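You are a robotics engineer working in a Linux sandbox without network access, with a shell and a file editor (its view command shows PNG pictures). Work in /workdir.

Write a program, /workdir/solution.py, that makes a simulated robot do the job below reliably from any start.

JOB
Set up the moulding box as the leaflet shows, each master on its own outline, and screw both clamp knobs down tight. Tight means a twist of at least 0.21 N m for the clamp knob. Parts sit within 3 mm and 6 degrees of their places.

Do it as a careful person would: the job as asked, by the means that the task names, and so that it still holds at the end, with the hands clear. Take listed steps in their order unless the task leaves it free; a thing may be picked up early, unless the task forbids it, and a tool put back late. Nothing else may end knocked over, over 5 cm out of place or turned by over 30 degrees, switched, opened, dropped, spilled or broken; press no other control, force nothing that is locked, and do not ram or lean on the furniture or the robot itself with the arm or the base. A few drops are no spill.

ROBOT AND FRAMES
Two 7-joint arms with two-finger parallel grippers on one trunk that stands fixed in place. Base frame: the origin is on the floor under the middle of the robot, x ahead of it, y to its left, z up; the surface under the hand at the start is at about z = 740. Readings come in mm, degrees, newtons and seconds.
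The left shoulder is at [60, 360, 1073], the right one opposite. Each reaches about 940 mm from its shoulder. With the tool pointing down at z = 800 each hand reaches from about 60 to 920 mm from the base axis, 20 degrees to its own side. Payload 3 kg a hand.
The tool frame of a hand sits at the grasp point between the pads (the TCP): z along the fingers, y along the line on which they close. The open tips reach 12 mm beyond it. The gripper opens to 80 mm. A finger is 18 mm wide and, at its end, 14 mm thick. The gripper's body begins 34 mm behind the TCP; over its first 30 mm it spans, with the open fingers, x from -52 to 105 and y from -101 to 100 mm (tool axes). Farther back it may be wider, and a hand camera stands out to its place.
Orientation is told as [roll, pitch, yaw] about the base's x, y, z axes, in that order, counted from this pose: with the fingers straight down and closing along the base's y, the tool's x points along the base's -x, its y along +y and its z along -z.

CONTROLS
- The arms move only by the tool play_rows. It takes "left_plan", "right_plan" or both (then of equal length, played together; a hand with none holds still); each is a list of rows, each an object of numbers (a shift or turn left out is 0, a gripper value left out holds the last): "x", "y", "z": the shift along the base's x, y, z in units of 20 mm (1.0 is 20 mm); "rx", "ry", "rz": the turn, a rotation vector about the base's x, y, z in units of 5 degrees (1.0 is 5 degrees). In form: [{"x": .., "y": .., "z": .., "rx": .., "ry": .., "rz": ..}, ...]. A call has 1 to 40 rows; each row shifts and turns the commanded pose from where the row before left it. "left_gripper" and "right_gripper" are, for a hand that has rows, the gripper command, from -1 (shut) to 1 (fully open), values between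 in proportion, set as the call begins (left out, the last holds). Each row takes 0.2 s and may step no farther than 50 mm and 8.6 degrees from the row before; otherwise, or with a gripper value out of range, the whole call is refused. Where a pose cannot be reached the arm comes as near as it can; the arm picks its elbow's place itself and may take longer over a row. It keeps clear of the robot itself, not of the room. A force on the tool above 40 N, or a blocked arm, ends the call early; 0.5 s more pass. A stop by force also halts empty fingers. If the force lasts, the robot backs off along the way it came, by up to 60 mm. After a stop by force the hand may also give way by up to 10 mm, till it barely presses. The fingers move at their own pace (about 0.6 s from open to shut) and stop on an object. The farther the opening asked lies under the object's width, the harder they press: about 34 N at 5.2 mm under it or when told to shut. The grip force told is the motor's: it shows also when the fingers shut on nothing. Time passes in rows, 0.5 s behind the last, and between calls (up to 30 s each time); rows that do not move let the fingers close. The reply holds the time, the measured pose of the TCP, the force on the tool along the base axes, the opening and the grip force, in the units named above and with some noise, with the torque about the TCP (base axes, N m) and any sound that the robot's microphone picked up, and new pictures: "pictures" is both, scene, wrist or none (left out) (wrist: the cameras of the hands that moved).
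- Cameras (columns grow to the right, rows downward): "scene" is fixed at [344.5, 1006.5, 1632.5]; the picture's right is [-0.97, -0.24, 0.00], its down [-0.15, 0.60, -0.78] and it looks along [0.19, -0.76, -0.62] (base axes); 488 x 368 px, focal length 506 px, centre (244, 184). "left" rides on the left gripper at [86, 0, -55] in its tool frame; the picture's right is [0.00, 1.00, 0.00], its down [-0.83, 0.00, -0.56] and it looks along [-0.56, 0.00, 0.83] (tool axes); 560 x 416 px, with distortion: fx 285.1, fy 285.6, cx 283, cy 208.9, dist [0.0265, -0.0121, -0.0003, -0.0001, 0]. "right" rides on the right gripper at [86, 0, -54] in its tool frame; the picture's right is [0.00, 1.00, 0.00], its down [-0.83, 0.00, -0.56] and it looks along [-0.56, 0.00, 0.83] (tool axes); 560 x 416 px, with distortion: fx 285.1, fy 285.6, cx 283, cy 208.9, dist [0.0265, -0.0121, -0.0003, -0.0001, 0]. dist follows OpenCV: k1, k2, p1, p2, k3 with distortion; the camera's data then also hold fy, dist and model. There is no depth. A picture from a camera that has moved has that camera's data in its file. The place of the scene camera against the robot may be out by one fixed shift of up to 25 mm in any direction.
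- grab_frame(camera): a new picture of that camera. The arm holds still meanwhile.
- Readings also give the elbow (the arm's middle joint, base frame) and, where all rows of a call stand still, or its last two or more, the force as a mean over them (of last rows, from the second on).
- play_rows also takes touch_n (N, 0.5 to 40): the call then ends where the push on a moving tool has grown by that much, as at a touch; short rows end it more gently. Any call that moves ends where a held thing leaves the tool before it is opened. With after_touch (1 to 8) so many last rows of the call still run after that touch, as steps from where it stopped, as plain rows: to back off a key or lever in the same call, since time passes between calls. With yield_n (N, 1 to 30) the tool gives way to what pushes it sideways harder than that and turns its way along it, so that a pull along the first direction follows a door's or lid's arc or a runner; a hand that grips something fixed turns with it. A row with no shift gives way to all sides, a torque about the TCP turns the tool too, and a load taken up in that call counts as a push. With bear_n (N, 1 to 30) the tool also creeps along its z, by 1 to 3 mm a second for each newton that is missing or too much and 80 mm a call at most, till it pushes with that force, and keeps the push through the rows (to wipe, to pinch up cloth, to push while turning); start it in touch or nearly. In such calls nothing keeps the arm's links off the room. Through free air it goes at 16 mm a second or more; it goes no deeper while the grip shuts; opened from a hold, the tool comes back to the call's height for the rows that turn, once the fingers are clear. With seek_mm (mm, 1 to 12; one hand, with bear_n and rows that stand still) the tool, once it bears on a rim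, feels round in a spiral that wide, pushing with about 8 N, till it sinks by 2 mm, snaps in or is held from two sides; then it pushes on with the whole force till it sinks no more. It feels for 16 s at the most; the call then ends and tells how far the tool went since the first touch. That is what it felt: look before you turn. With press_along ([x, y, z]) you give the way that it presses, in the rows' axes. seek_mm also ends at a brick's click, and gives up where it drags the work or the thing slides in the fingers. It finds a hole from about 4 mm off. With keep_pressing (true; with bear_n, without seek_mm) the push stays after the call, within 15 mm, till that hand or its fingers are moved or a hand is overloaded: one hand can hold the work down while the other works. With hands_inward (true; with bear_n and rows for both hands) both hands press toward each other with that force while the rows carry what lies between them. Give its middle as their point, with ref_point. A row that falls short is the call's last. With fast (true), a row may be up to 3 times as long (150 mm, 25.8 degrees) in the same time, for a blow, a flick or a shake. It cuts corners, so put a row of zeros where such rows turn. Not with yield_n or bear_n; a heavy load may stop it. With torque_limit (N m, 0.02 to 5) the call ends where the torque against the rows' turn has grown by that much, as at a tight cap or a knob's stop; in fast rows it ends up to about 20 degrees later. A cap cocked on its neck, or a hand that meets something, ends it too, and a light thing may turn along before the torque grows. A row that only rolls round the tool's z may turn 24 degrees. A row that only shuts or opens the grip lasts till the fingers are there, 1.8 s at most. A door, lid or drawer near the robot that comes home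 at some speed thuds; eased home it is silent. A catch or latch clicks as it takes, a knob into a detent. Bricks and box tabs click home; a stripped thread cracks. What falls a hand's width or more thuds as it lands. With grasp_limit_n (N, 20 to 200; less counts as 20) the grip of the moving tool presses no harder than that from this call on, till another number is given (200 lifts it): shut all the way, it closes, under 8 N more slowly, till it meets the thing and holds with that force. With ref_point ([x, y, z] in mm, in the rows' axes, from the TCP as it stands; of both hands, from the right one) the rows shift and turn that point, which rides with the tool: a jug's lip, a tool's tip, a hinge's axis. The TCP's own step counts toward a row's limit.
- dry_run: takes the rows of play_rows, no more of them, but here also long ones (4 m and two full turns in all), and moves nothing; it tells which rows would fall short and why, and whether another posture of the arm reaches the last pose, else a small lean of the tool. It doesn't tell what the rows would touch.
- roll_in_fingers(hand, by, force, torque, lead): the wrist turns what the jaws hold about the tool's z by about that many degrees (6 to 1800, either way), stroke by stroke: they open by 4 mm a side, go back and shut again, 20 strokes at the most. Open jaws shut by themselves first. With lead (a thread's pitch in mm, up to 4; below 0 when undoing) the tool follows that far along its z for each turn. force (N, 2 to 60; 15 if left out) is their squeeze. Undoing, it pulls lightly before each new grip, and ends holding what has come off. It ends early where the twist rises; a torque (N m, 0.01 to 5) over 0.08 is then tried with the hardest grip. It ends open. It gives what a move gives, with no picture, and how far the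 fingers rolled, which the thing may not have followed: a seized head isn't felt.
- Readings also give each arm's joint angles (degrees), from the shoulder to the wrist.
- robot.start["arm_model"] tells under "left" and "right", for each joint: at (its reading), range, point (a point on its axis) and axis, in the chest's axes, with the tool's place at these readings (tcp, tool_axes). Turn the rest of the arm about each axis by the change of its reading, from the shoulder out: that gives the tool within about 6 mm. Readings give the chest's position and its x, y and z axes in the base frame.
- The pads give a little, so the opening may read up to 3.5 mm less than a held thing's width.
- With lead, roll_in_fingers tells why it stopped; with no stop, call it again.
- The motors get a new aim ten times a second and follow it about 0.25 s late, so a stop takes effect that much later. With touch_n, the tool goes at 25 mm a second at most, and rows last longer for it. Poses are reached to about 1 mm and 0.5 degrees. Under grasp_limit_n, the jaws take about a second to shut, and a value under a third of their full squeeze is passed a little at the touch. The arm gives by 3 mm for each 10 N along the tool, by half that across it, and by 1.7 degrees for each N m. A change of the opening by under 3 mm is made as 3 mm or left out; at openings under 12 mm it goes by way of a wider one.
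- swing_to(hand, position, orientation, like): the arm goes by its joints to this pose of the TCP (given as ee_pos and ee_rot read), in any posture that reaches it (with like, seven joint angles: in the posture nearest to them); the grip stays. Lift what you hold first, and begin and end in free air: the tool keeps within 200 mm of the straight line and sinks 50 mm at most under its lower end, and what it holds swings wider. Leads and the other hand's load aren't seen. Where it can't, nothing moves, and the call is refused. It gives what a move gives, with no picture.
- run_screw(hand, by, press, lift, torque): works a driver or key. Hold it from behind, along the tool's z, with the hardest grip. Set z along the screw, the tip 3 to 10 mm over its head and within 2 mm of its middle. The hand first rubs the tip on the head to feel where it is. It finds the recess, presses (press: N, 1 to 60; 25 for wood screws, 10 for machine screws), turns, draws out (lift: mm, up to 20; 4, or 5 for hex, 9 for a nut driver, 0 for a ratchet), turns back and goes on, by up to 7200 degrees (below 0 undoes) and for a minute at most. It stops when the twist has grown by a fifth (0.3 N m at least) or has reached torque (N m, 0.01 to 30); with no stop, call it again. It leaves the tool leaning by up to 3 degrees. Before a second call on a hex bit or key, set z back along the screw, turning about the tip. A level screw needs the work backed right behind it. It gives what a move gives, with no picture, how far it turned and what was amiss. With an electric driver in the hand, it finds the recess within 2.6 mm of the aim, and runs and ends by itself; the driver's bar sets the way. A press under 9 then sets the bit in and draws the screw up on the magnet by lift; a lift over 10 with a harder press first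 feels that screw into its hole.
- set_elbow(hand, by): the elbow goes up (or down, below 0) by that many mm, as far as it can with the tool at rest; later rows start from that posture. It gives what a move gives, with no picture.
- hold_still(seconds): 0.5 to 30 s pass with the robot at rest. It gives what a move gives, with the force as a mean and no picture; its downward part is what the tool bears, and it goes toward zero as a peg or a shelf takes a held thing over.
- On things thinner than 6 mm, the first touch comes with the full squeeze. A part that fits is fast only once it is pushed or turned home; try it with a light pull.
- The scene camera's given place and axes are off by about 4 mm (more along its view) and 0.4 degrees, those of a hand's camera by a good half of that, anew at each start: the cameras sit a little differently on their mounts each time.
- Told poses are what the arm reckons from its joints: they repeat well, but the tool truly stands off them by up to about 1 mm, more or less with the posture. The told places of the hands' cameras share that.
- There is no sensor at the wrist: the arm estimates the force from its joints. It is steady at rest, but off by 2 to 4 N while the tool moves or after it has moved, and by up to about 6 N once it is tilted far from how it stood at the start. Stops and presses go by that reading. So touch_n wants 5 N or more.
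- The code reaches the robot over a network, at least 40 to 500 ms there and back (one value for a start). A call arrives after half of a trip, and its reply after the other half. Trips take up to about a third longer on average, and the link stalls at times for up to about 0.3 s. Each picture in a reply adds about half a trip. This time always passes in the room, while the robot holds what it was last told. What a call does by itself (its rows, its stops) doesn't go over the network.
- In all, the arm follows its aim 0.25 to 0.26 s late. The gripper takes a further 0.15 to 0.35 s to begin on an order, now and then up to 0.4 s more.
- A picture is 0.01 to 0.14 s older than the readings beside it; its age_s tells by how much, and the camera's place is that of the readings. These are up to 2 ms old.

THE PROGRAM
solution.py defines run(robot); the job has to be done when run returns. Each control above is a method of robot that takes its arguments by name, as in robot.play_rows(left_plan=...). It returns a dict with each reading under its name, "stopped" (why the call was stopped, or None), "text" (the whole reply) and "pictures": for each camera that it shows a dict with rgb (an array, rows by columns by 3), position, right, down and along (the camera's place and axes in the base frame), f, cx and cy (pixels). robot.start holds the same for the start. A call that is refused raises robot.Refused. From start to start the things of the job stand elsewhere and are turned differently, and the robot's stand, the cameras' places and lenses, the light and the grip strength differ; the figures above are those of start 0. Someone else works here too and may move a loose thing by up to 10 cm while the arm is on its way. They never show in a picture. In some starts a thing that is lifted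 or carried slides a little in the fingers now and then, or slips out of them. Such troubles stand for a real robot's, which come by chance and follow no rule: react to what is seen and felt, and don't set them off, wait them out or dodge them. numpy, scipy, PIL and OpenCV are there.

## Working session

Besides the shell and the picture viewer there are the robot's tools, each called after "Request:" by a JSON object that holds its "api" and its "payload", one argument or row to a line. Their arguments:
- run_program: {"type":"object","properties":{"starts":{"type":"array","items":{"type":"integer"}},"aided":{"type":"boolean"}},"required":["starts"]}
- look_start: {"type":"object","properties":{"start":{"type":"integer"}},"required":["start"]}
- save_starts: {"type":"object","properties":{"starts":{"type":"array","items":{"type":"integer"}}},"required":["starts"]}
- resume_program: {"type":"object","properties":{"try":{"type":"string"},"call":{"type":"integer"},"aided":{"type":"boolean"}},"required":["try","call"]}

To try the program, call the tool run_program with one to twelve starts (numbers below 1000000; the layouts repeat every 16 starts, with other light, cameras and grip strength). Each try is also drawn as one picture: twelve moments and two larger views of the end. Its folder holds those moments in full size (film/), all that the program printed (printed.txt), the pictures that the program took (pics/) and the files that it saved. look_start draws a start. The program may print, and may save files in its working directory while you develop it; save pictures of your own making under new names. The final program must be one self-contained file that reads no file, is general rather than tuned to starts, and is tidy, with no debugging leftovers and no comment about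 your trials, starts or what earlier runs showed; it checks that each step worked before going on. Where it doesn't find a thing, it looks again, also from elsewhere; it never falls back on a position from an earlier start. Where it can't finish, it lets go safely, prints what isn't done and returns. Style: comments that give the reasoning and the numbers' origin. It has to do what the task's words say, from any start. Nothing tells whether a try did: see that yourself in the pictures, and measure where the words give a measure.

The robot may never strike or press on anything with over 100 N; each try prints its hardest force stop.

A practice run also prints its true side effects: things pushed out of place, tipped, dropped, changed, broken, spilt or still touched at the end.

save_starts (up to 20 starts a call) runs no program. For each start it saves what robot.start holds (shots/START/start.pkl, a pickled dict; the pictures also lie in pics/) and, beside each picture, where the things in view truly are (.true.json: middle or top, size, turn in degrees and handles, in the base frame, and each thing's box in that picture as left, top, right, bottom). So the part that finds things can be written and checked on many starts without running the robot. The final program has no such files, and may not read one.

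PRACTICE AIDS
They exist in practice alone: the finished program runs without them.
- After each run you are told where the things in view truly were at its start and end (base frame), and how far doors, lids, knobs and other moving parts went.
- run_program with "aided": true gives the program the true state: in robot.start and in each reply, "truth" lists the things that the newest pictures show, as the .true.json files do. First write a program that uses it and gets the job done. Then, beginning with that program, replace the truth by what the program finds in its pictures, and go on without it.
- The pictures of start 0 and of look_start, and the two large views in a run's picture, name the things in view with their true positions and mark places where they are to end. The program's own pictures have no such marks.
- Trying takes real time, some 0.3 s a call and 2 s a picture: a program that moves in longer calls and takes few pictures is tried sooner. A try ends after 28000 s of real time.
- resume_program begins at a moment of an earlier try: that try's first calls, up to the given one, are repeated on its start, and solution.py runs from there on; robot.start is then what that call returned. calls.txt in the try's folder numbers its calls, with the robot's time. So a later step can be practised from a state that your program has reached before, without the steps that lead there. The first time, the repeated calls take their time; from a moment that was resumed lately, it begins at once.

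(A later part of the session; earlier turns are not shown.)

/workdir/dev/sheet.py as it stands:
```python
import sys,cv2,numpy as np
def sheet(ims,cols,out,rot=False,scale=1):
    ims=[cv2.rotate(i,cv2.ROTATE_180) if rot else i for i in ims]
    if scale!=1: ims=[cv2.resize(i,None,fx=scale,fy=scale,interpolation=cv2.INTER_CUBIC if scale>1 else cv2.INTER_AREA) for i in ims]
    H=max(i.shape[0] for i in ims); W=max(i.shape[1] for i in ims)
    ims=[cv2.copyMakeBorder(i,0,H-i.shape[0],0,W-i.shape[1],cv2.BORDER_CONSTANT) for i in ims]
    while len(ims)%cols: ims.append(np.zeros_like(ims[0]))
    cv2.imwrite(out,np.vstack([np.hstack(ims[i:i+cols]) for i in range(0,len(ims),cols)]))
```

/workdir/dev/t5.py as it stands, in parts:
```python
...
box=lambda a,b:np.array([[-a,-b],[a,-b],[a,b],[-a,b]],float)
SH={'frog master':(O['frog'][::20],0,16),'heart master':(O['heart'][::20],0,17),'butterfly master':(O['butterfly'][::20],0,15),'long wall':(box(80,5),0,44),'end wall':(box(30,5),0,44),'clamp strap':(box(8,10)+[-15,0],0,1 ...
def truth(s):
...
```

View /workdir/dev/a.png

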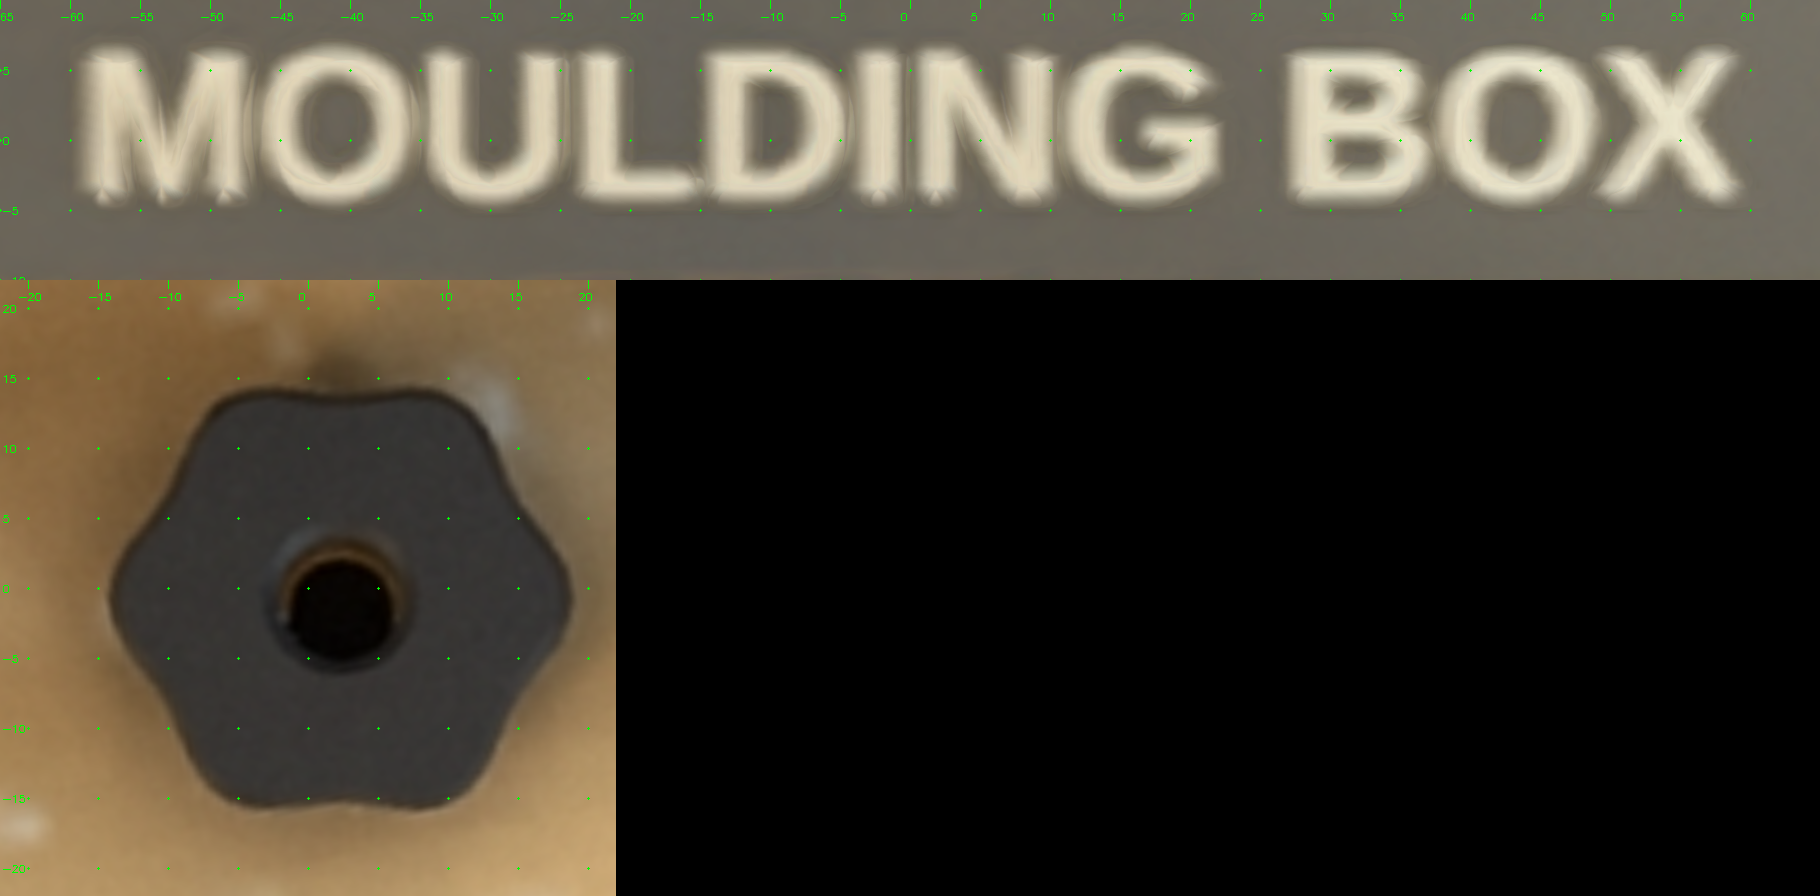

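```bash
mkdir -p /workdir/src; cd /workdir
cat > build.sh <<'E'
#!/bin/sh
cd /workdir; python3 - "$@" <<'P'
import glob,sys
files=sorted(glob.glob('src/[a-x]_*.py'))+(sys.argv[1:] or glob.glob('src/z_*.py'))
open('solution.py','w').write('\n\n\n'.join(open(f).read().strip('\n') for f in files)+'\n')
P
E
chmod +x build.sh
cat > src/a_geometry.py <<'E'
"""Set up the moulding box.

Lengths are in mm, angles in degrees, poses are 4 x 4 matrices.
"""
import itertools
from collections import namedtuple

import cv2
import numpy as np
from scipy.ndimage import maximum_filter
from scipy.spatial.transform import Rotation

# ---------------------------------------------------------------- geometry

TABLE = 740.0  # height of the table top, as the task gives it


def shift(x=0.0, y=0.0, z=0.0):
    pose = np.eye(4)
    pose[:3, 3] = x, y, z
    return pose


def spin(vector):
    """The turn by a rotation vector in degrees."""
    pose = np.eye(4)
    pose[:3, :3] = cv2.Rodrigues(np.radians(np.asarray(vector, float)))[0]
    return pose


def turn(x=0.0, y=0.0, z=0.0):
    """The turn about the fixed x, y and z axes, in that order."""
    return spin((0, 0, z)) @ spin((0, y, 0)) @ spin((x, 0, 0))


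def nudge(six):
    """A small motion from three shifts and a rotation vector."""
    return shift(*six[:3]) @ spin(six[3:])


def turn_between(a, b):
    """The rotation vector, in base axes, that takes pose a to pose b."""
    return np.degrees(Rotation.from_matrix(b[:3, :3] @ a[:3, :3].T).as_rotvec())


def invert(pose):
    return np.linalg.inv(pose)


def moved(pose, points):
    return np.asarray(points, float) @ pose[:3, :3].T + pose[:3, 3]


def heading(pose):
    return np.degrees(np.arctan2(pose[1, 0], pose[0, 0]))


def wrap(angle, period=360.0):
    return (angle + period / 2) % period - period / 2


def length(vector):
    return float(np.linalg.norm(vector))


def ramp(value, low, high):
    """0 at low, 1 at high, linear in between."""
    return np.clip((value - low) / (high - low), 0, 1)


def rectangle(x0, x1, y0, y1):
    return np.array([[x0, y0], [x1, y0], [x1, y1], [x0, y1]], float)


def circle(radius, x=0.0, lobes=0.0, corners=16):
    """A round outline about (x, 0), with six lobes of the given height."""
    angle = np.linspace(0, 2 * np.pi, corners, endpoint=False)
    radius = radius + lobes * np.cos(6 * angle)
    return np.c_[x + radius * np.cos(angle), radius * np.sin(angle)]


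def inset(outline, by):
    """The anticlockwise outline drawn inward by so much."""
    side = np.roll(outline, -1, 0) - outline
    side /= np.linalg.norm(side, axis=1)[:, None]
    after = side[:, ::-1] * (-1, 1)
    before = np.roll(after, 1, 0)
    return outline + by * (after + before) / (1 + (after * before).sum(1))[:, None]


def loft(outline, *levels, pose=np.eye(4)):
    """A solid as a stack of rings: the outline at each (height, inset)."""
    rings = [np.c_[inset(outline, by), np.full(len(outline), z)] for z, by in levels]
    return moved(pose, rings)


def prism(outline, bottom, top):
    return loft(outline, (bottom, 0), (top, 0))


def along_lines(starts, ends, spacing):
    """Evenly spread points on line segments, and the step vector at each."""
    points, steps = [], []
    for start, end in zip(starts, ends):
        count = max(1, round(length(end - start) / spacing))
        step = (end - start) / count
        points.append(start + np.outer(np.arange(count) + 0.5, step))
        steps.append(np.tile(step, (count, 1)))
    return np.vstack(points), np.vstack(steps)


def edge_points(solids, spacing):
    """Points and steps along all edges of some solids."""
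    starts, ends = [], []
    for rings in solids:
        starts += [rings.reshape(-1, 3), rings[:-1].reshape(-1, 3)]
        ends += [np.roll(rings, -1, 1).reshape(-1, 3), rings[1:].reshape(-1, 3)]
    return along_lines(np.vstack(starts), np.vstack(ends), spacing)
E
cat > src/b_kit.py <<'E'
# ---------------------------------------------------------------- the kit
# All sizes were measured in rectified close-up pictures of the kit. Each
# shape stands upright in its own frame, with the origin under its middle.


def traced(text):
    return np.array([pair.split(",") for pair in text.split()], float)


# The outlines painted on the board, each about its key. A master is 0.7 mm
# smaller all round than its outline.
OUTLINES = {
    "frog": traced("""
        22.5,0.1 21.5,3.0 15.4,8.6 12.5,14.6 10.5,16.7 8.6,17.5 6.1,17.9
        3.2,16.7 0.3,14.9 -2.2,14.8 -6.5,17.0 -9.2,17.2 -11.5,16.5 -13.0,15.1
        -13.8,13.5 -14.9,8.7 -16.4,6.8 -20.1,3.9 -21.3,2.5 -22.5,-0.3
        -22.6,-3.8 -20.9,-7.8 -18.9,-10.1 -16.3,-12.2 -13.2,-13.7 -8.4,-15.1
        -3.0,-15.7 0.3,-15.7 6.4,-15.1 12.6,-13.4 17.8,-10.7 20.2,-8.6
        22.0,-5.8 22.7,-2.8"""),
    "heart": traced("""
        17.5,14.6 12.9,15.5 8.6,15.2 5.1,13.9 1.5,11.2 -0.3,10.8 -5.4,13.8
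        -7.9,14.4 -11.4,14.7 -15.0,14.0 -17.1,13.1 -19.6,11.4 -21.0,10.0
        -22.7,6.4 -23.1,3.5 -22.1,-0.7 -19.3,-5.0 -13.4,-10.8 -1.4,-20.5
        0.1,-21.1 1.9,-20.5 14.2,-9.9 17.7,-6.1 20.4,-2.2 22.3,3.5 22.0,8.9
        20.3,12.1"""),
    "butterfly": traced("""
        -20.8,11.5 -21.9,9.0 -22.1,7.0 -20.7,2.9 -18.3,-0.1 -12.2,-3.0
        -12.0,-4.4 -15.6,-7.0 -16.9,-9.5 -17.0,-12.6 -15.7,-14.9 -13.2,-16.6
        -10.6,-17.1 -8.0,-16.4 -5.8,-15.2 -3.1,-12.8 -0.9,-11.9 2.2,-12.1
        7.0,-14.6 10.2,-15.5 12.8,-15.1 14.6,-14.1 16.4,-11.7 16.6,-9.1
        15.6,-7.0 12.2,-5.1 12.2,-3.9 17.0,-2.2 19.3,-0.4 21.9,3.1 23.0,6.9
        22.5,9.1 21.3,11.2 19.6,12.6 17.0,13.5 14.0,13.4 8.2,11.7 4.5,13.0
        1.8,9.9 0.1,9.2 -1.9,9.6 -4.2,13.1 -8.1,12.0 -12.4,13.7 -15.0,14.3
        -18.1,13.7"""),
}
KEY_X = {"frog": -54.7, "heart": 0.0, "butterfly": 54.7}
BOARD_TOP = 18.0
GROOVE_FLOOR = 12.0
LONG_GROOVE_Y = 39.3
END_GROOVE_X = 88.6
WALL_HEIGHT = 44.0
STUD_X, STUD_TOP = 118.4, 84.0
HEEL_X, HEEL_TOP = 140.4, 56.0
STRAP_HOLE_X = 2.0  # the strap's hole for the stud; its nose points to -x


class Shape:
    """The model of one kind of thing."""

    def __init__(self, name, colour, solids, symmetry=360, paint=(), spacing=0.8):
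        self.name, self.colour, self.solids = name, colour, solids
        self.symmetry = symmetry  # the turn about z after which it looks the same
        self.corners = np.vstack([rings.reshape(-1, 3) for rings in solids])
        self.middle = (self.corners.min(0) + self.corners.max(0)) / 2
        self.radius = np.linalg.norm(self.corners - self.middle, axis=1).max()
        self.edges = edge_points(solids, spacing)
        self.paint = paint and along_lines(
            np.vstack(paint), np.vstack([np.roll(ring, -1, 0) for ring in paint]), 0.8)


def master(name, *levels):
    return Shape(name + " master", "ochre", [loft(inset(OUTLINES[name], 0.7), *levels)])


def wall(name, colour, half, notch_x, notch_up):
    """A wall 10 thick with two half-lap notches, 12 wide, eased at the mouth."""
    profile = [(-half, 0), (half, 0), (half, WALL_HEIGHT)]
    for x in (notch_x, -notch_x):
        profile += [(x + 7.5, WALL_HEIGHT), (x + 6, WALL_HEIGHT - 2), (x + 6, 21.5),
                    (x - 6, 21.5), (x - 6, WALL_HEIGHT - 2), (x - 7.5, WALL_HEIGHT)]
    profile = np.array(profile + [(-half, WALL_HEIGHT)], float)
    stand = turn(x=90) if notch_up else shift(z=WALL_HEIGHT) @ turn(x=-90)
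    return Shape(name, colour, [loft(profile, (-5, 0), (5, 0), pose=stand)], 180)


def board():
    """The plate with its rounded corners, and the white outlines on it."""
    quarter = circle(6, corners=16)[:5]
    plate = np.vstack([quarter + (154, 64), quarter[::-1] * (-1, 1) + (-154, 64),
                       -quarter - (154, 64), quarter[::-1] * (1, -1) + (154, -64)])
    paint = [prism(OUTLINES[name] + (x, 0), 0, BOARD_TOP)[1] for name, x in KEY_X.items()]
    solid = loft(plate, (0, 0), (BOARD_TOP - 1, 0), (BOARD_TOP, 1))
    return Shape("board", "slate", [solid], paint=paint, spacing=2)


FROG = master("frog", (0, 0), (16, 0), (17.5, 1))
HEART = master("heart", (0, 0), (18.5, 0))
BUTTERFLY = master("butterfly", (0, 0), (14.5, 0), (16.5, 1))
LONG_WALL = wall("long wall", "white", 105, END_GROOVE_X, True)
END_WALL = wall("end wall", "blue", 55, LONG_GROOVE_Y, False)
STRAP = Shape("clamp strap", "red", [loft(
    traced("34,-13 34,13 -18,13 -34,8 -34,-8 -18,-13"), (0, 0), (9.3, 0), (10, 0.7))])
KNOB = Shape("clamp knob", "black", [
    loft(circle(15, lobes=1, corners=48), (5, 0), (16, 0), (17, 1)),
    prism(circle(9), 0, 5)], 60)
BOARD = board()
POSTS = Shape("posts", None, [
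    prism(circle(radius, side * x), BOARD_TOP, top) for side in (-1, 1)
    for radius, x, top in ((4, STUD_X, STUD_TOP), (8, HEEL_X, HEEL_TOP),
                           (3, HEEL_X, HEEL_TOP + 9))], spacing=4)
# An A3 sheet that leans back by 27 degrees; the origin is on its lower edge.
LEAFLET = Shape("leaflet", "paper", [loft(
    rectangle(-210, 210, 0, 297), (-2, 0), (0, 0), pose=turn(x=63))], spacing=3)
MASTERS = (FROG, HEART, BUTTERFLY)


class Thing:
    """A shape at a pose in the base frame."""

    def __init__(self, shape, pose):
        self.shape, self.pose = shape, pose

    @property
    def middle(self):
        return moved(self.pose, self.shape.middle)

    @property
    def solids(self):
        return [moved(self.pose, rings) for rings in self.shape.solids]
E
cat > src/c_vision.py <<'E'
# ---------------------------------------------------------------- seeing

Fit = namedtuple("Fit", "pose score seen")
ON_A_FLAT = (20, 20, 0.01, 0.01, 0.01, 20)  # free to slide and to turn about z


def finger_solids(opening):
    """The two fingers in the tool frame, a little larger than they are."""
    side = traced("0,-7.5 10,-24 10,-34 27,-34 27,-24 15,-7 15,12.5 0,12.5")
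    return [np.array([np.c_[np.full(len(side), x), sign * (side[:, 0] + opening / 2),
                            side[:, 1]] for x in (-10.5, 10.5)]) for sign in (-1, 1)]


def sample(image, pixels):
    pixels = pixels.astype(np.float32)
    return cv2.remap(image, pixels[..., 0], pixels[..., 1], cv2.INTER_LINEAR)


def fill_solids(mask, projected, scale=1, corner=0):
    """Draw the silhouettes of solids, given as rings of pixels, into a mask."""
    for rings in projected:
        rings = np.clip((rings - corner) * scale * 16, -1e6, 1e6).round().astype(np.int32)
        for ring in rings:
            cv2.fillPoly(mask, [ring], 1, shift=4)
        beside = np.roll(rings, -1, 1)
        sides = np.stack([rings[:-1], beside[:-1], beside[1:], rings[1:]], 2)
        for side in sides.reshape(-1, 4, 2):
            cv2.fillConvexPoly(mask, side, 1, shift=4)
    return mask


def colour_maps(image):
    """For each colour of the kit: how much each pixel is like it, from 0 to 1.

    Logarithms of colour ratios do not change with the shade, and taking them
    against the table's wood removes the cast of the light and of the camera.
    """
    log = np.log(cv2.GaussianBlur(image, (0, 0), 0.6) + 4)
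    red, yellow, light = log[..., 0] - log[..., 1], log[..., 1] - log[..., 2], log.mean(2)
    wood = (red > 0.08) & (red < 0.4) & (yellow > 0.22) & (yellow < 0.62)
    if wood.mean() > 0.02:
        red, yellow, light = (v - np.median(v[wood]) for v in (red, yellow, light))
    else:  # no table in view: take the wood under neutral light
        red, yellow, light = red - 0.2, yellow - 0.4, light - 4.85
    # Wood, greys and ochre all lie on the line red = 0.45 * yellow.
    scarlet = ramp(red - 0.45 * yellow, 0.1, 0.45)
    blue = ramp(-red - yellow, 0.8, 1.1)
    ochre = ramp(yellow, 0.06, 0.28) * (1 - scarlet)
    pale = ramp(-yellow, 0.06, 0.3) * (1 - scarlet)
    grey = pale * (1 - blue)
    return {"red": scarlet, "blue": blue, "ochre": ochre, "paper": pale,
            "white": grey * ramp(light, -0.75, -0.4),
            "black": pale * ramp(-light, 0.0, 0.45),
            "slate": np.maximum(pale, np.maximum(ochre, scarlet)),
            "paint": ramp(light, -0.6, 0.7)}


class View:
    """One picture of a hand's camera, freed of distortion."""

    def __init__(self, picture, camera, tool, opening):
        self.camera, self.tool = camera, tool
        self.focal = np.array([picture["f"], picture.get("fy", picture["f"])])
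        self.centre = np.array([picture["cx"], picture["cy"]])
        matrix = np.diag([*self.focal, 1.0])
        matrix[:2, 2] = self.centre
        self.size = picture["rgb"].shape[:2]
        maps = cv2.initUndistortRectifyMap(
            matrix, np.array(picture.get("dist", np.zeros(5)), float), None, matrix,
            self.size[::-1], cv2.CV_32FC1)
        self.image = np.clip(cv2.remap(picture["rgb"].astype(np.float32), *maps,
                                       cv2.INTER_CUBIC, borderMode=cv2.BORDER_REPLICATE), 0, 255)
        self.colours = colour_maps(self.image)
        inside = np.ones(self.size, np.uint8)
        inside[2:-2, 2:-2] = 0
        self.blind = cv2.remap(inside, *maps, cv2.INTER_NEAREST, borderValue=1)
        self.blind |= self.mask([moved(tool, rings) for rings in finger_solids(opening)], 3)

    def pixels(self, points, camera=None):
        seen = moved(invert(self.camera if camera is None else camera), points)
        return seen[..., :2] / np.maximum(seen[..., 2:], 5) * self.focal + self.centre

    def mask(self, solids, margin=0):
        mask = fill_solids(np.zeros(self.size, np.uint8), map(self.pixels, solids))
        return cv2.dilate(mask, np.ones((2 * margin + 1,) * 2, np.uint8))

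    def clear_of(self, things):
        """1 where neither the fingers nor these things are in the picture."""
        solids = [rings for thing in things for rings in thing.solids]
        return (1 - (self.blind | self.mask(solids, 2))).astype(np.float32)


def contour(view, shape, pose):
    """The shape's edge points that lie on its silhouette, and their outward normals."""
    points, steps = shape.edges
    at = view.pixels(moved(pose, points))
    along = view.pixels(moved(pose, points + steps)) - at
    size = np.linalg.norm(along, axis=1) + 1e-9
    normal = along[:, ::-1] * (1, -1) / size[:, None]
    within = (at > 2).all(1) & (at < np.array(view.size[::-1]) - 3).all(1)
    if not within.any():
        return points[:0], normal[:0], size[:0]
    # Drawn four times finer, the silhouette tells an outer edge from one just inside it.
    corner = at[within].min(0) - 2
    width, height = ((at[within].max(0) + 2 - corner) * 4).astype(int) + 1
    mask = fill_solids(np.zeros((height, width), np.uint8),
                       [view.pixels(moved(pose, rings)) for rings in shape.solids], 4, corner)
    probes = (at[within] - corner + 0.4 * np.array([normal[within], -normal[within]])) * 4
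    ahead, behind = mask[probes[..., 1].round().astype(int), probes[..., 0].round().astype(int)]
    sign = np.zeros(len(points))
    sign[within] = behind.astype(float) - ahead
    return points[sign != 0], (normal * sign[:, None])[sign != 0], size[sign != 0]


def paint_contour(view, shape, pose):
    """The same for the outlines that are painted on the shape."""
    points, steps = shape.paint
    along = view.pixels(moved(pose, points + steps)) - view.pixels(moved(pose, points))
    size = np.linalg.norm(along, axis=1) + 1e-9
    return points, along[:, ::-1] * (-1, 1) / size[:, None], size


Matches = namedtuple("Matches", "points normals targets sizes strengths")


def match_edges(view, clear, shape, pose, reach):
    """Look across each visible edge of the model for the edge in the picture.

    The sharpest step within reach pixels wins, counted the more as the
    shape's own colour lies inside of it and another colour outside.
    """
    groups = [(*contour(view, shape, pose), shape.colour)]
    if shape.paint:
        groups.append((*paint_contour(view, shape, pose), "paint"))
    offsets = np.arange(-reach - 2, reach + 2.01, 0.5)
    found = [Matches(np.zeros((0, 3)), np.zeros((0, 2)), *np.zeros((3, 0)))]
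    for points, normals, sizes, colour in groups:
        if len(points) == 0:
            continue
        at = view.pixels(moved(pose, points))
        lines = at[:, None] + offsets[:, None] * normals[:, None]
        free = sample(clear, lines)
        rgb, like = sample(view.image, lines), sample(view.colours[colour], lines)
        step = np.linalg.norm(rgb[:, 6:-2] - rgb[:, 2:-6], axis=2)
        right_way = np.clip(like[:, :-8] - like[:, 8:], 0, 1)
        merit = step * (0.08 + right_way) * free[:, :-8] * free[:, 8:]
        merit *= np.exp(-0.5 * (offsets[4:-4] / reach) ** 2)
        rows, best = np.arange(len(at)), np.clip(merit.argmax(1), 1, step.shape[1] - 2)
        # The colour only picks the edge. Its place is the peak of the plain step.
        best += np.argmax([step[rows, best + i] for i in (-1, 0, 1)], 0) - 1
        best = np.clip(best, 1, step.shape[1] - 2)
        before, peak, after = (step[rows, best + i] for i in (-1, 0, 1))
        fraction = (before - after) / (2 * np.minimum(before - 2 * peak + after, -1e-3))
        offset = offsets[4:-4][best] + 0.5 * np.clip(fraction, -1, 1)
        strength = ramp(peak, 4, 20) * ramp(right_way[rows, best], -0.15, 0.35)
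        middle = len(offsets) // 2
        keep = free[:, middle - 4:middle + 5].min(1) > 0.99
        found.append(Matches(*(values[keep] for values in (
            points, normals, (at * normals).sum(1) + offset, sizes, strength))))
    return Matches(*map(np.concatenate, zip(*found)))


def misses(view, matches, pose, camera=None):
    """How many pixels each model edge lies off its match."""
    pixels = view.pixels(moved(pose, matches.points), camera)
    return (pixels * matches.normals).sum(1) - matches.targets


def align(views, clears, shape, arrange, spreads, reaches):
    """Robust least squares on the edges, for unknowns with the given prior spreads.

    arrange(unknowns, view) gives the shape's pose and the camera's.
    """
    spreads = np.array(spreads, float)
    unknowns = np.zeros(len(spreads))
    for reach in reaches:
        matched = []
        for view, clear in zip(views, clears):
            pose, camera = arrange(unknowns, view)
            as_seen = view.camera @ invert(camera) @ pose
            matched.append((view, match_edges(view, clear, shape, as_seen, reach)))

        def errors(values):
            return np.concatenate([misses(view, matches, *arrange(values, view))
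                                   for view, matches in matched])

        # Edge errors are about half a pixel, and alike over some 12 pixels of contour.
        trust = np.concatenate([m.strengths * m.sizes for _, m in matched]) / 12 / 0.5 ** 2
        first = errors(unknowns)
        slopes = np.array([errors(unknowns + 0.01 * unit) - first
                           for unit in np.eye(len(spreads))]).T / 0.01
        step = np.zeros(len(spreads))
        for scale in (1.0, 0.6, 0.4, 0.3):
            weight = trust / (1 + ((first + slopes @ step) / (scale * reach)) ** 2) ** 2
            step = -np.linalg.solve(
                slopes.T @ (slopes * weight[:, None]) + np.diag(spreads ** -2),
                slopes.T @ (weight * first) + unknowns / spreads ** 2)
        unknowns = unknowns + step
    return unknowns


def judge(views, clears, shape, pose):
    """How well the pictures bear out a pose, and how much of the contour they show."""
    agreed = shown = inside = area = seen = 0.0
    for view, clear in zip(views, clears):
        matches = match_edges(view, clear, shape, pose, 3)
        agreed += (matches.sizes * matches.strengths
                   * ramp(np.abs(misses(view, matches, pose)), 2.2, 0.8)).sum()
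        shown += matches.sizes.sum()
        mask = view.mask(Thing(shape, pose).solids) * clear
        inside += (mask * view.colours[shape.colour]).sum()
        area += mask.sum()
        hull = cv2.convexHull(view.pixels(moved(pose, shape.corners)).astype(np.float32))
        seen = max(seen, min(1.0, matches.sizes.sum() / (cv2.arcLength(hull, True) + 1)))
    score = agreed / (shown + 20) * ramp(inside / (area + 1), 0.2, 0.7)
    return Fit(pose, float(score), seen)


def fit(views, clears, shape, pose, spreads=ON_A_FLAT, axes=np.eye(4), reaches=(6, 4, 3, 2, 2)):
    """Refine a pose. The spreads say how far it may shift and turn in the given axes."""
    pivot = axes.copy()
    pivot[:3, 3] = moved(pose, shape.middle)
    rest = invert(pivot) @ pose
    unknowns = align(views, clears, shape,
                     lambda six, view: (pivot @ nudge(six) @ rest, view.camera), spreads, reaches)
    return judge(views, clears, shape, pivot @ nudge(unknowns) @ rest)


def footprint_peaks(views, clears, shape, rest, window, cell, count):
    """Rough poses for a shape that rests on a flat as in the pose `rest`.

    Only over its footprint has a thing its colour both when the picture is
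    laid on the plane of its foot and when it is laid on that of its top. That
    map is correlated with the footprint, turned step by step.
    """
    solids = Thing(shape, rest).solids
    bottom, top = solids[0][..., 2].min(), solids[0][..., 2].max()
    x0, x1, y0, y1 = window
    x, y = np.meshgrid(np.arange(x0, x1, cell), np.arange(y0, y1, cell))
    total, weight = np.zeros((2, *x.shape), np.float32)
    for view, clear in zip(views, clears):
        levels = [view.pixels(np.dstack([x, y, np.full(x.shape, z)]))
                  for z in (bottom + 1, (bottom + top) / 2, top - 1)]
        shown = np.min([sample(clear, at) for at in levels], 0)
        total += shown * np.min([sample(view.colours[shape.colour], at) for at in levels], 0)
        weight += shown
    evidence = total / np.maximum(weight, 0.5)
    half = int((shape.radius + 10) / cell) + 1
    period = shape.symmetry if rest[2, 2] > 0.9 else 360
    yaws = np.linspace(0, period, int(period / min(10, 280 / shape.radius)), endpoint=False)
    rim = cv2.getStructuringElement(cv2.MORPH_ELLIPSE, (2 * int(6 / cell) + 1,) * 2)
    scores = []
    for yaw in yaws:
        flat = [moved(turn(z=yaw), rings)[..., :2] / cell for rings in solids]
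        foot = fill_solids(np.zeros((2 * half + 1,) * 2, np.uint8), flat, corner=-half)
        around = cv2.dilate(foot, rim) - foot
        kernel = (foot / foot.sum() - around / around.sum()).astype(np.float32)
        scores.append(cv2.filter2D(evidence, -1, kernel, borderType=cv2.BORDER_CONSTANT))
    scores = np.array(scores)
    across = 2 * int(12 / cell) + 1
    highest = maximum_filter(scores, (3, across, across), mode=("wrap", "nearest", "nearest"))
    peaks = np.argwhere((scores == highest) & (scores > 0.2))
    peaks = peaks[np.argsort(-scores[tuple(peaks.T)])[:count]]
    return [shift(x[i, j], y[i, j]) @ turn(z=yaws[k]) @ rest for k, i, j in peaks]


def leaflet_guess(views):
    """The rough pose of the leaflet: paper above its lower edge and wood before it."""
    across = np.linspace(-200, 200, 9)
    on_sheet = moved(turn(x=63), [(x, up, 0) for x in across for up in (6, 25, 90)])
    on_wood = [(x, y, 0) for x in across for y in (-7, -18)]
    on_wood += [(side * x, y, 0) for side in (-1, 1) for x in (220, 240) for y in (-7, 0, 5)]
    x, y = np.meshgrid(np.arange(700, 1100, 5.0), np.arange(-400, 500, 10.0))
    feet = np.c_[x.ravel(), y.ravel(), np.full(x.size, TABLE)]
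    best = (0.0, None)
    for yaw in range(-120, -59, 3):  # it faces the robot
        paper = []
        for points in (on_sheet, on_wood):
            total, weight = np.zeros((2, len(feet), len(points)), np.float32)
            for view in views:
                at = view.pixels(feet[:, None] + moved(turn(z=yaw), points))
                shown = sample(view.clear_of([]), at)
                total += shown * sample(view.colours["paper"], at)
                weight += shown
            paper.append(((total + 0.05) / (weight + 0.1)).mean(1))
        score = paper[0] - paper[1]
        if score.max() > best[0]:
            best = (score.max(), shift(*feet[score.argmax()]) @ turn(z=yaw))
    return best[1]
E
./build.sh; cat > dev/v.py <<'E'
import sys,pickle,json,time; sys.path.insert(0,'/workdir'); sys.path.insert(0,'/workdir/dev')
from solution import *
from sheet import sheet
def told(p):
    u,_,v=np.linalg.svd(np.array([p['right'],p['down'],p['along']]).T); T=np.eye(4); T[:3,:3]=u@v; T[:3,3]=p['position']; return T
DOWN_=np.diag([-1.,1,-1,1])
def mkview(p,ee=None,w=80,fix=np.eye(4)):
    if ee is None: ee=p['ee']
    T=np.eye(4); T[:3,3]=ee[0]; T[:3,:3]=ee[1]
    return View(p,told(p)@fix,T,w)
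def startviews(s):
    d=pickle.load(open(f'/workdir/shots/{s}/start.pkl','rb'))
    return [mkview(d[h],(d[h+'_ee_pos'],(turn(*d[h+'_ee_rot'])@DOWN_)[:3,:3])) for h in('left','right')]
def truth(s):
    T={}
    for c in ['scene','left','right']:
        for t in json.load(open(f'/workdir/shots/{s}/pics/000_{c}.true.json'))['things']: T[(t['name'],tuple(t['centre']))]=t
    return list(T.values())
BY={s.name:s for s in (*MASTERS,LONG_WALL,END_WALL,STRAP,KNOB)}; BY['moulding board']=BOARD
def true_pose(t):
    s=BY[t['name']]; return shift(*t['centre'][:2],t['foot_top_z'][0])@turn(z=t['yaw'])@shift(*-s.middle[:2])
def draw(view,items,scale=1,crop=None,clear=None):
    im=cv2.resize(view.image.astype(np.uint8)[:,:,::-1],None,fx=scale,fy=scale,interpolation=cv2.INTER_CUBIC)
    if clear is not None: im[cv2.resize(clear,None,fx=scale,fy=scale)<.5]//=2
    for shape,pose in items:
        pts=contour(view,shape,pose)[0]
        if shape.paint: pts=np.vstack([pts,shape.paint[0]])
        for u in (view.pixels(moved(pose,pts))+.5)*scale:
            if 0<=u[0]<im.shape[1] and 0<=u[1]<im.shape[0]: im[int(u[1]),int(u[0])]=(0,255,0)
    if crop is not None:
        c=((view.pixels(crop[0])+.5)*scale).astype(int); w=int(crop[1]*scale); im=cv2.copyMakeBorder(im,w,w,w,w,0); c=np.clip(c,0,[im.shape[1]-2*w,im.shape[0]-2*w]); im=im[c[1]:c[1]+2*w,c[0]:c[0]+2*w]
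    return im
def show(T): return '[%.1f %.1f %.1f] rpy [%.1f %.1f %.1f]'%(*T[:3,3],*Rotation.from_matrix(T[:3,:3]).as_euler('xyz',degrees=True))
E
cat > dev/t6.py <<'E'
from v import *
S=pickle.load(open('/workdir/runs/005_start13/shots.pkl','rb'))
np.set_printoptions(precision=2,suppress=True,linewidth=150)
B0=shift(593,49,740)@turn(z=-91)
V=[mkview(s) for s in S[:22]]; C=[v.clear_of([Thing(POSTS,B0)]) for v in V]
def arr(u,v): return shift(u[0],u[1])@B0@turn(z=u[2]),v.camera@nudge(u[3:])
for idx in(range(22),range(8),range(8,22),[0,2,6],[0,2,6,12,16],[1,5,10]):
    t=time.time(); u=align([V[i] for i in idx],[C[i] for i in idx],BOARD,arr,[20,20,20,2,2,2,.3,.3,.3],(8,5,3,2,2)); print(u,time.time()-t)
    if len(idx)==22: U=u
fix=nudge(U[3:]); B=arr(U,V[0])[0]; pickle.dump((fix,B),open('/workdir/dev/fix13.pkl','wb'))
V=[mkview(s,fix=fix) for s in S[:59]]
for i in range(0,22,2):
    f=fit([V[i]],[C[i]],BOARD,B,(2,2,1,.01,.01,1)); print(i,show(invert(B)@f.pose),round(f.score,2),round(f.seen,2))
L=[]
for nm,sh,x,y,a in(('butterfly',BUTTERFLY,482,23,-74),('heart',HEART,416,1,131),('end',END_WALL,447,340,-91),('long',LONG_WALL,720,278,-81)):
    I=[i for i in range(59) if S[i]['name']==nm]; P=shift(x,y,740)@turn(z=a)@shift(*-sh.middle[:2])
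    f=fit([V[i] for i in I],[V[i].clear_of([]) for i in I],sh,P); print(nm,show(f.pose@shift(*sh.middle[:2])),f.score)
    for i in I:
        g=fit([V[i]],[V[i].clear_of([])],sh,P); print('   ',show(invert(f.pose)@g.pose),round(g.score,2),round(g.seen,2))
    L+=[draw(V[i],[(sh,f.pose)],4 if sh in MASTERS else 1.5,(moved(f.pose,sh.middle),56 if sh in MASTERS else 150)) for i in (I[0],I[1],I[2],I[-1])]
sheet(L,4,'/workdir/dev/a.png')
E
cd dev; python3 t6.py
```

```text
[-0.73  0.39  0.27 -0.4   0.42  3.8  -0.27 -0.05  0.08] 0.4867103099822998
[-0.74  0.37  0.36 -0.09  0.65  3.42 -0.23 -0.1  -0.05] 0.1969897747039795
[-0.73  0.3   0.25 -0.37  0.35  3.97 -0.29 -0.09  0.08] 0.28389859199523926
[-0.78  0.36  0.36  0.13  1.17  3.22 -0.14 -0.12 -0.08] 0.0726480484008789
[-0.82  0.42  0.2  -0.41  0.21  3.43 -0.31 -0.04  0.13] 0.10765528678894043
[-0.56  0.42  0.44 -0.48  0.65  3.91 -0.26 -0.05 -0.09] 0.06769323348999023
0 [-0.2 0.2 -0.5] rpy [-0.0 0.0 -0.0] 0.94 1.0
2 [0.5 -0.3 -0.5] rpy [0.0 -0.0 -0.1] 0.98 1.0
4 [-0.0 0.0 -0.2] rpy [-0.0 -0.0 -0.1] 0.96 1.0
6 [-0.3 0.1 -0.4] rpy [-0.0 -0.0 0.0] 0.96 1.0
8 [-0.2 -0.2 0.3] rpy [-0.0 0.0 0.1] 0.97 1.0
10 [-0.2 -0.0 0.1] rpy [-0.0 0.0 0.0] 0.93 0.92
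12 [-0.0 0.4 -0.2] rpy [-0.0 0.0 0.0] 0.96 1.0
14 [0.1 -0.5 0.1] rpy [-0.0 -0.0 0.1] 0.91 1.0
16 [-0.2 -0.1 0.2] rpy [-0.0 -0.0 -0.1] 0.97 1.0
18 [0.7 0.2 -0.1] rpy [-0.0 0.0 0.1] 0.96 0.07
20 [-0.0 0.9 0.0] rpy [-0.0 0.0 -0.1] 0.96 0.48
butterfly [481.8 23.0 740.0] rpy [-0.0 -0.0 -74.5] 0.7343456230934327
    [-0.5 -0.5 0.0] rpy [0.0 0.0 -0.1] 0.79 1.0
    [-0.6 0.3 0.0] rpy [0.0 0.0 0.1] 0.85 1.0
    [-0.5 1.2 0.0] rpy [0.0 0.0 0.1] 0.82 1.0
    [-0.7 0.1 0.0] rpy [0.0 0.0 0.2] 0.85 1.0
    [-0.2 -0.6 0.0] rpy [0.0 0.0 -0.2] 0.81 1.0
    [0.8 -0.2 0.0] rpy [0.0 0.0 0.3] 0.81 1.0
    [1.2 0.6 0.0] rpy [0.0 0.0 -0.5] 0.84 1.0
    [0.9 -0.3 0.0] rpy [0.0 0.0 0.6] 0.8 1.0
    [0.2 -0.3 0.0] rpy [0.0 0.0 0.1] 0.79 1.0
heart [415.8 1.3 740.0] rpy [-0.0 0.0 130.8] 0.6392865717711054
    [0.7 0.7 0.0] rpy [0.0 -0.0 0.7] 0.78 1.0
    [1.3 -0.6 0.0] rpy [0.0 -0.0 -0.2] 0.72 1.0
    [-0.0 -2.2 0.0] rpy [0.0 -0.0 0.2] 0.77 1.0
    [1.3 -0.6 0.0] rpy [0.0 -0.0 -0.4] 0.71 1.0
    [1.0 1.1 0.0] rpy [0.0 -0.0 0.8] 0.78 1.0
    [-1.2 1.3 0.0] rpy [0.0 -0.0 0.2] 0.69 1.0
    [-2.6 -0.2 0.0] rpy [0.0 -0.0 -0.9] 0.75 1.0
    [-1.5 1.6 0.0] rpy [0.0 -0.0 0.4] 0.69 1.0
    [0.1 0.1 0.0] rpy [0.0 -0.0 0.4] 0.93 1.0
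end [445.7 339.8 740.0] rpy [0.0 -0.0 -90.8] 0.7462499896088167
    [-0.5 0.5 0.0] rpy [-0.0 0.0 0.1] 0.73 1.0
    [0.0 0.3 0.0] rpy [-0.0 0.0 -0.8] 0.82 1.0
    [-0.3 0.5 0.0] rpy [-0.0 0.0 1.1] 0.8 1.0
    [-0.0 0.6 0.0] rpy [-0.0 0.0 0.0] 0.56 1.0
    [-0.2 -0.3 0.0] rpy [-0.0 0.0 -0.2] 0.73 1.0
long [718.9 277.8 740.0] rpy [0.0 -0.0 -80.6] 0.7581366158306192
    [0.0 0.2 0.0] rpy [-0.0 0.0 0.0] 0.66 1.0
    [-1.0 0.2 0.0] rpy [-0.0 0.0 -0.2] 0.78 1.0
    [-0.5 0.1 0.0] rpy [-0.0 0.0 0.3] 0.86 1.0
    [0.3 -0.1 0.0] rpy [-0.0 0.0 0.1] 0.52 1.0
    [0.2 -0.2 0.0] rpy [-0.0 0.0 -0.0] 0.92 1.0
```

View /workdir/dev/a.png

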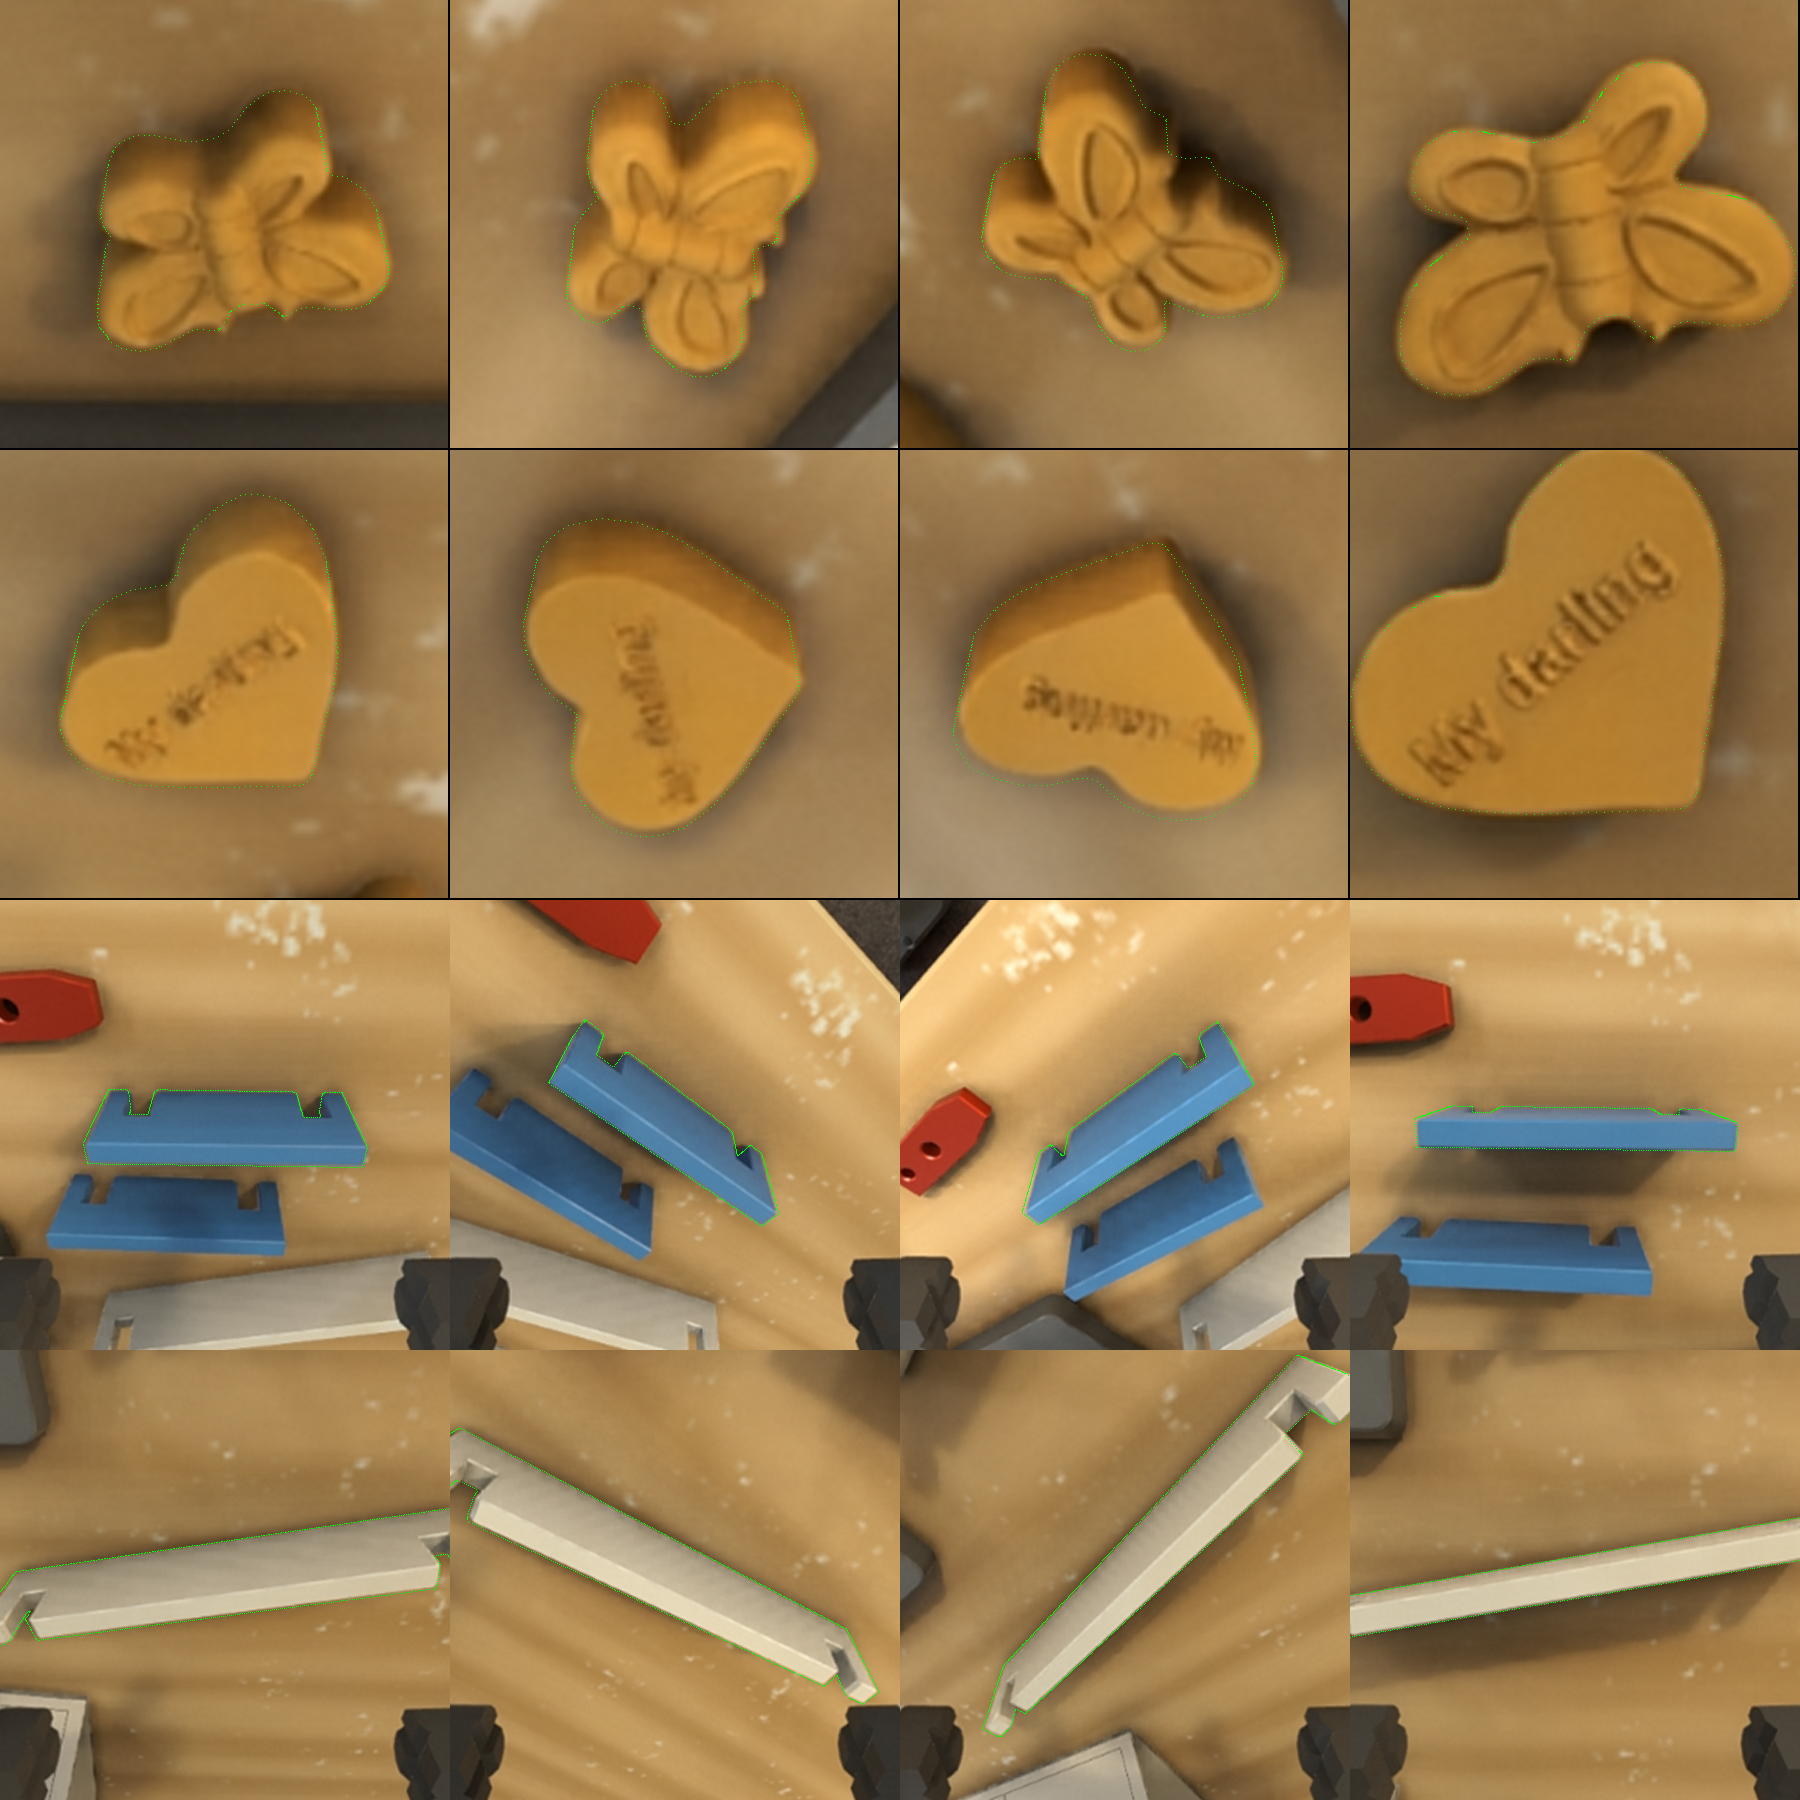

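```bash
cd /workdir/dev; cat > t7.py <<'E'
from v import *
import solution as so
S=pickle.load(open('/workdir/runs/005_start13/shots.pkl','rb'))
np.set_printoptions(precision=2,suppress=True,linewidth=150)
fix,B=pickle.load(open('fix13.pkl','rb'))
V=[mkview(s,fix=fix) for s in S[:59]]
for nm,sh,x,y,a in(('butterfly',BUTTERFLY,482,23,-74),('heart',HEART,416,1,131),('end',END_WALL,447,340,-91),('long',LONG_WALL,720,278,-81),('strap',STRAP,452,203,-91)):
    I=[i for i in range(59) if S[i]['name']==nm]; P=shift(x,y,740)@turn(z=a)@shift(*-sh.middle[:2])
    if nm=='strap': I=I[:3]
    vs=[V[i] for i in I]; cs=[v.clear_of([]) for v in vs]
    f=fit(vs,cs,sh,P,(5,5,5,.01,.01,5)); print(nm,show(f.pose),round(f.score,2))
    P=f.pose
    def arr(u,v): return P@nudge([*u[:3],0,0,u[3]])@np.diag([1+u[4]/100,1+u[5]/100,1+u[6]/100,1]),v.camera
    u=align(vs,cs,sh,arr,[5,5,5,5,10,10,20],(4,3,2,2,2)); print('    z0',(P[2,3]+u[2]).round(2),'size',np.ptp(sh.corners,axis=0)*(1+u[4:]/100))
# board: plate only / paint only with free scale
import copy
plate=copy.copy(BOARD); plate.paint=()
vs=V[:22]; cs=[v.clear_of([Thing(POSTS,B)]) for v in vs]
def arr(u,v): return B@nudge([*u[:3],0,0,u[3]])@np.diag([1+u[4]/100,1+u[5]/100,1+u[6]/100,1]),v.camera
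u=align(vs,cs,plate,arr,[5,5,5,5,10,10,20],(4,3,2,2,2)); print('plate',u,np.ptp(plate.corners,axis=0)*(1+u[4:]/100))
paint=copy.copy(BOARD); paint.edges=(BOARD.edges[0][:1],BOARD.edges[1][:1])
u=align(vs,cs,paint,arr,[5,5,5,5,10,10,.01],(4,3,2,2,2)); print('paint',u)
E
python3 t7.py
```

```text
butterfly [483.4 23.8 738.8] rpy [-0.0 -0.0 -74.3] 0.82
    z0 738.92 size [44.31 30.56 15.94]
heart [414.0 -0.5 737.8] rpy [-0.0 0.0 130.9] 0.82
    z0 739.7 size [44.47 36.18 15.99]
end [446.3 340.0 738.8] rpy [0.0 -0.0 -90.6] 0.79
    z0 739.77 size [109.2    9.12  43.63]
long [719.1 278.3 738.5] rpy [0.0 0.0 -80.6] 0.88
    z0 739.76 size [209.06   9.59  43.02]
strap [451.9 202.6 738.4] rpy [-0.0 -0.0 -90.7] 0.95
    z0 738.61 size [68.38 25.79  9.49]
plate [-0.08 -0.11 -0.27  0.01 -0.05 -0.23  3.56] [319.85 139.67  18.64]
paint [-0.07  0.05  0.2   0.   -1.13 -0.81  0.  ]
```

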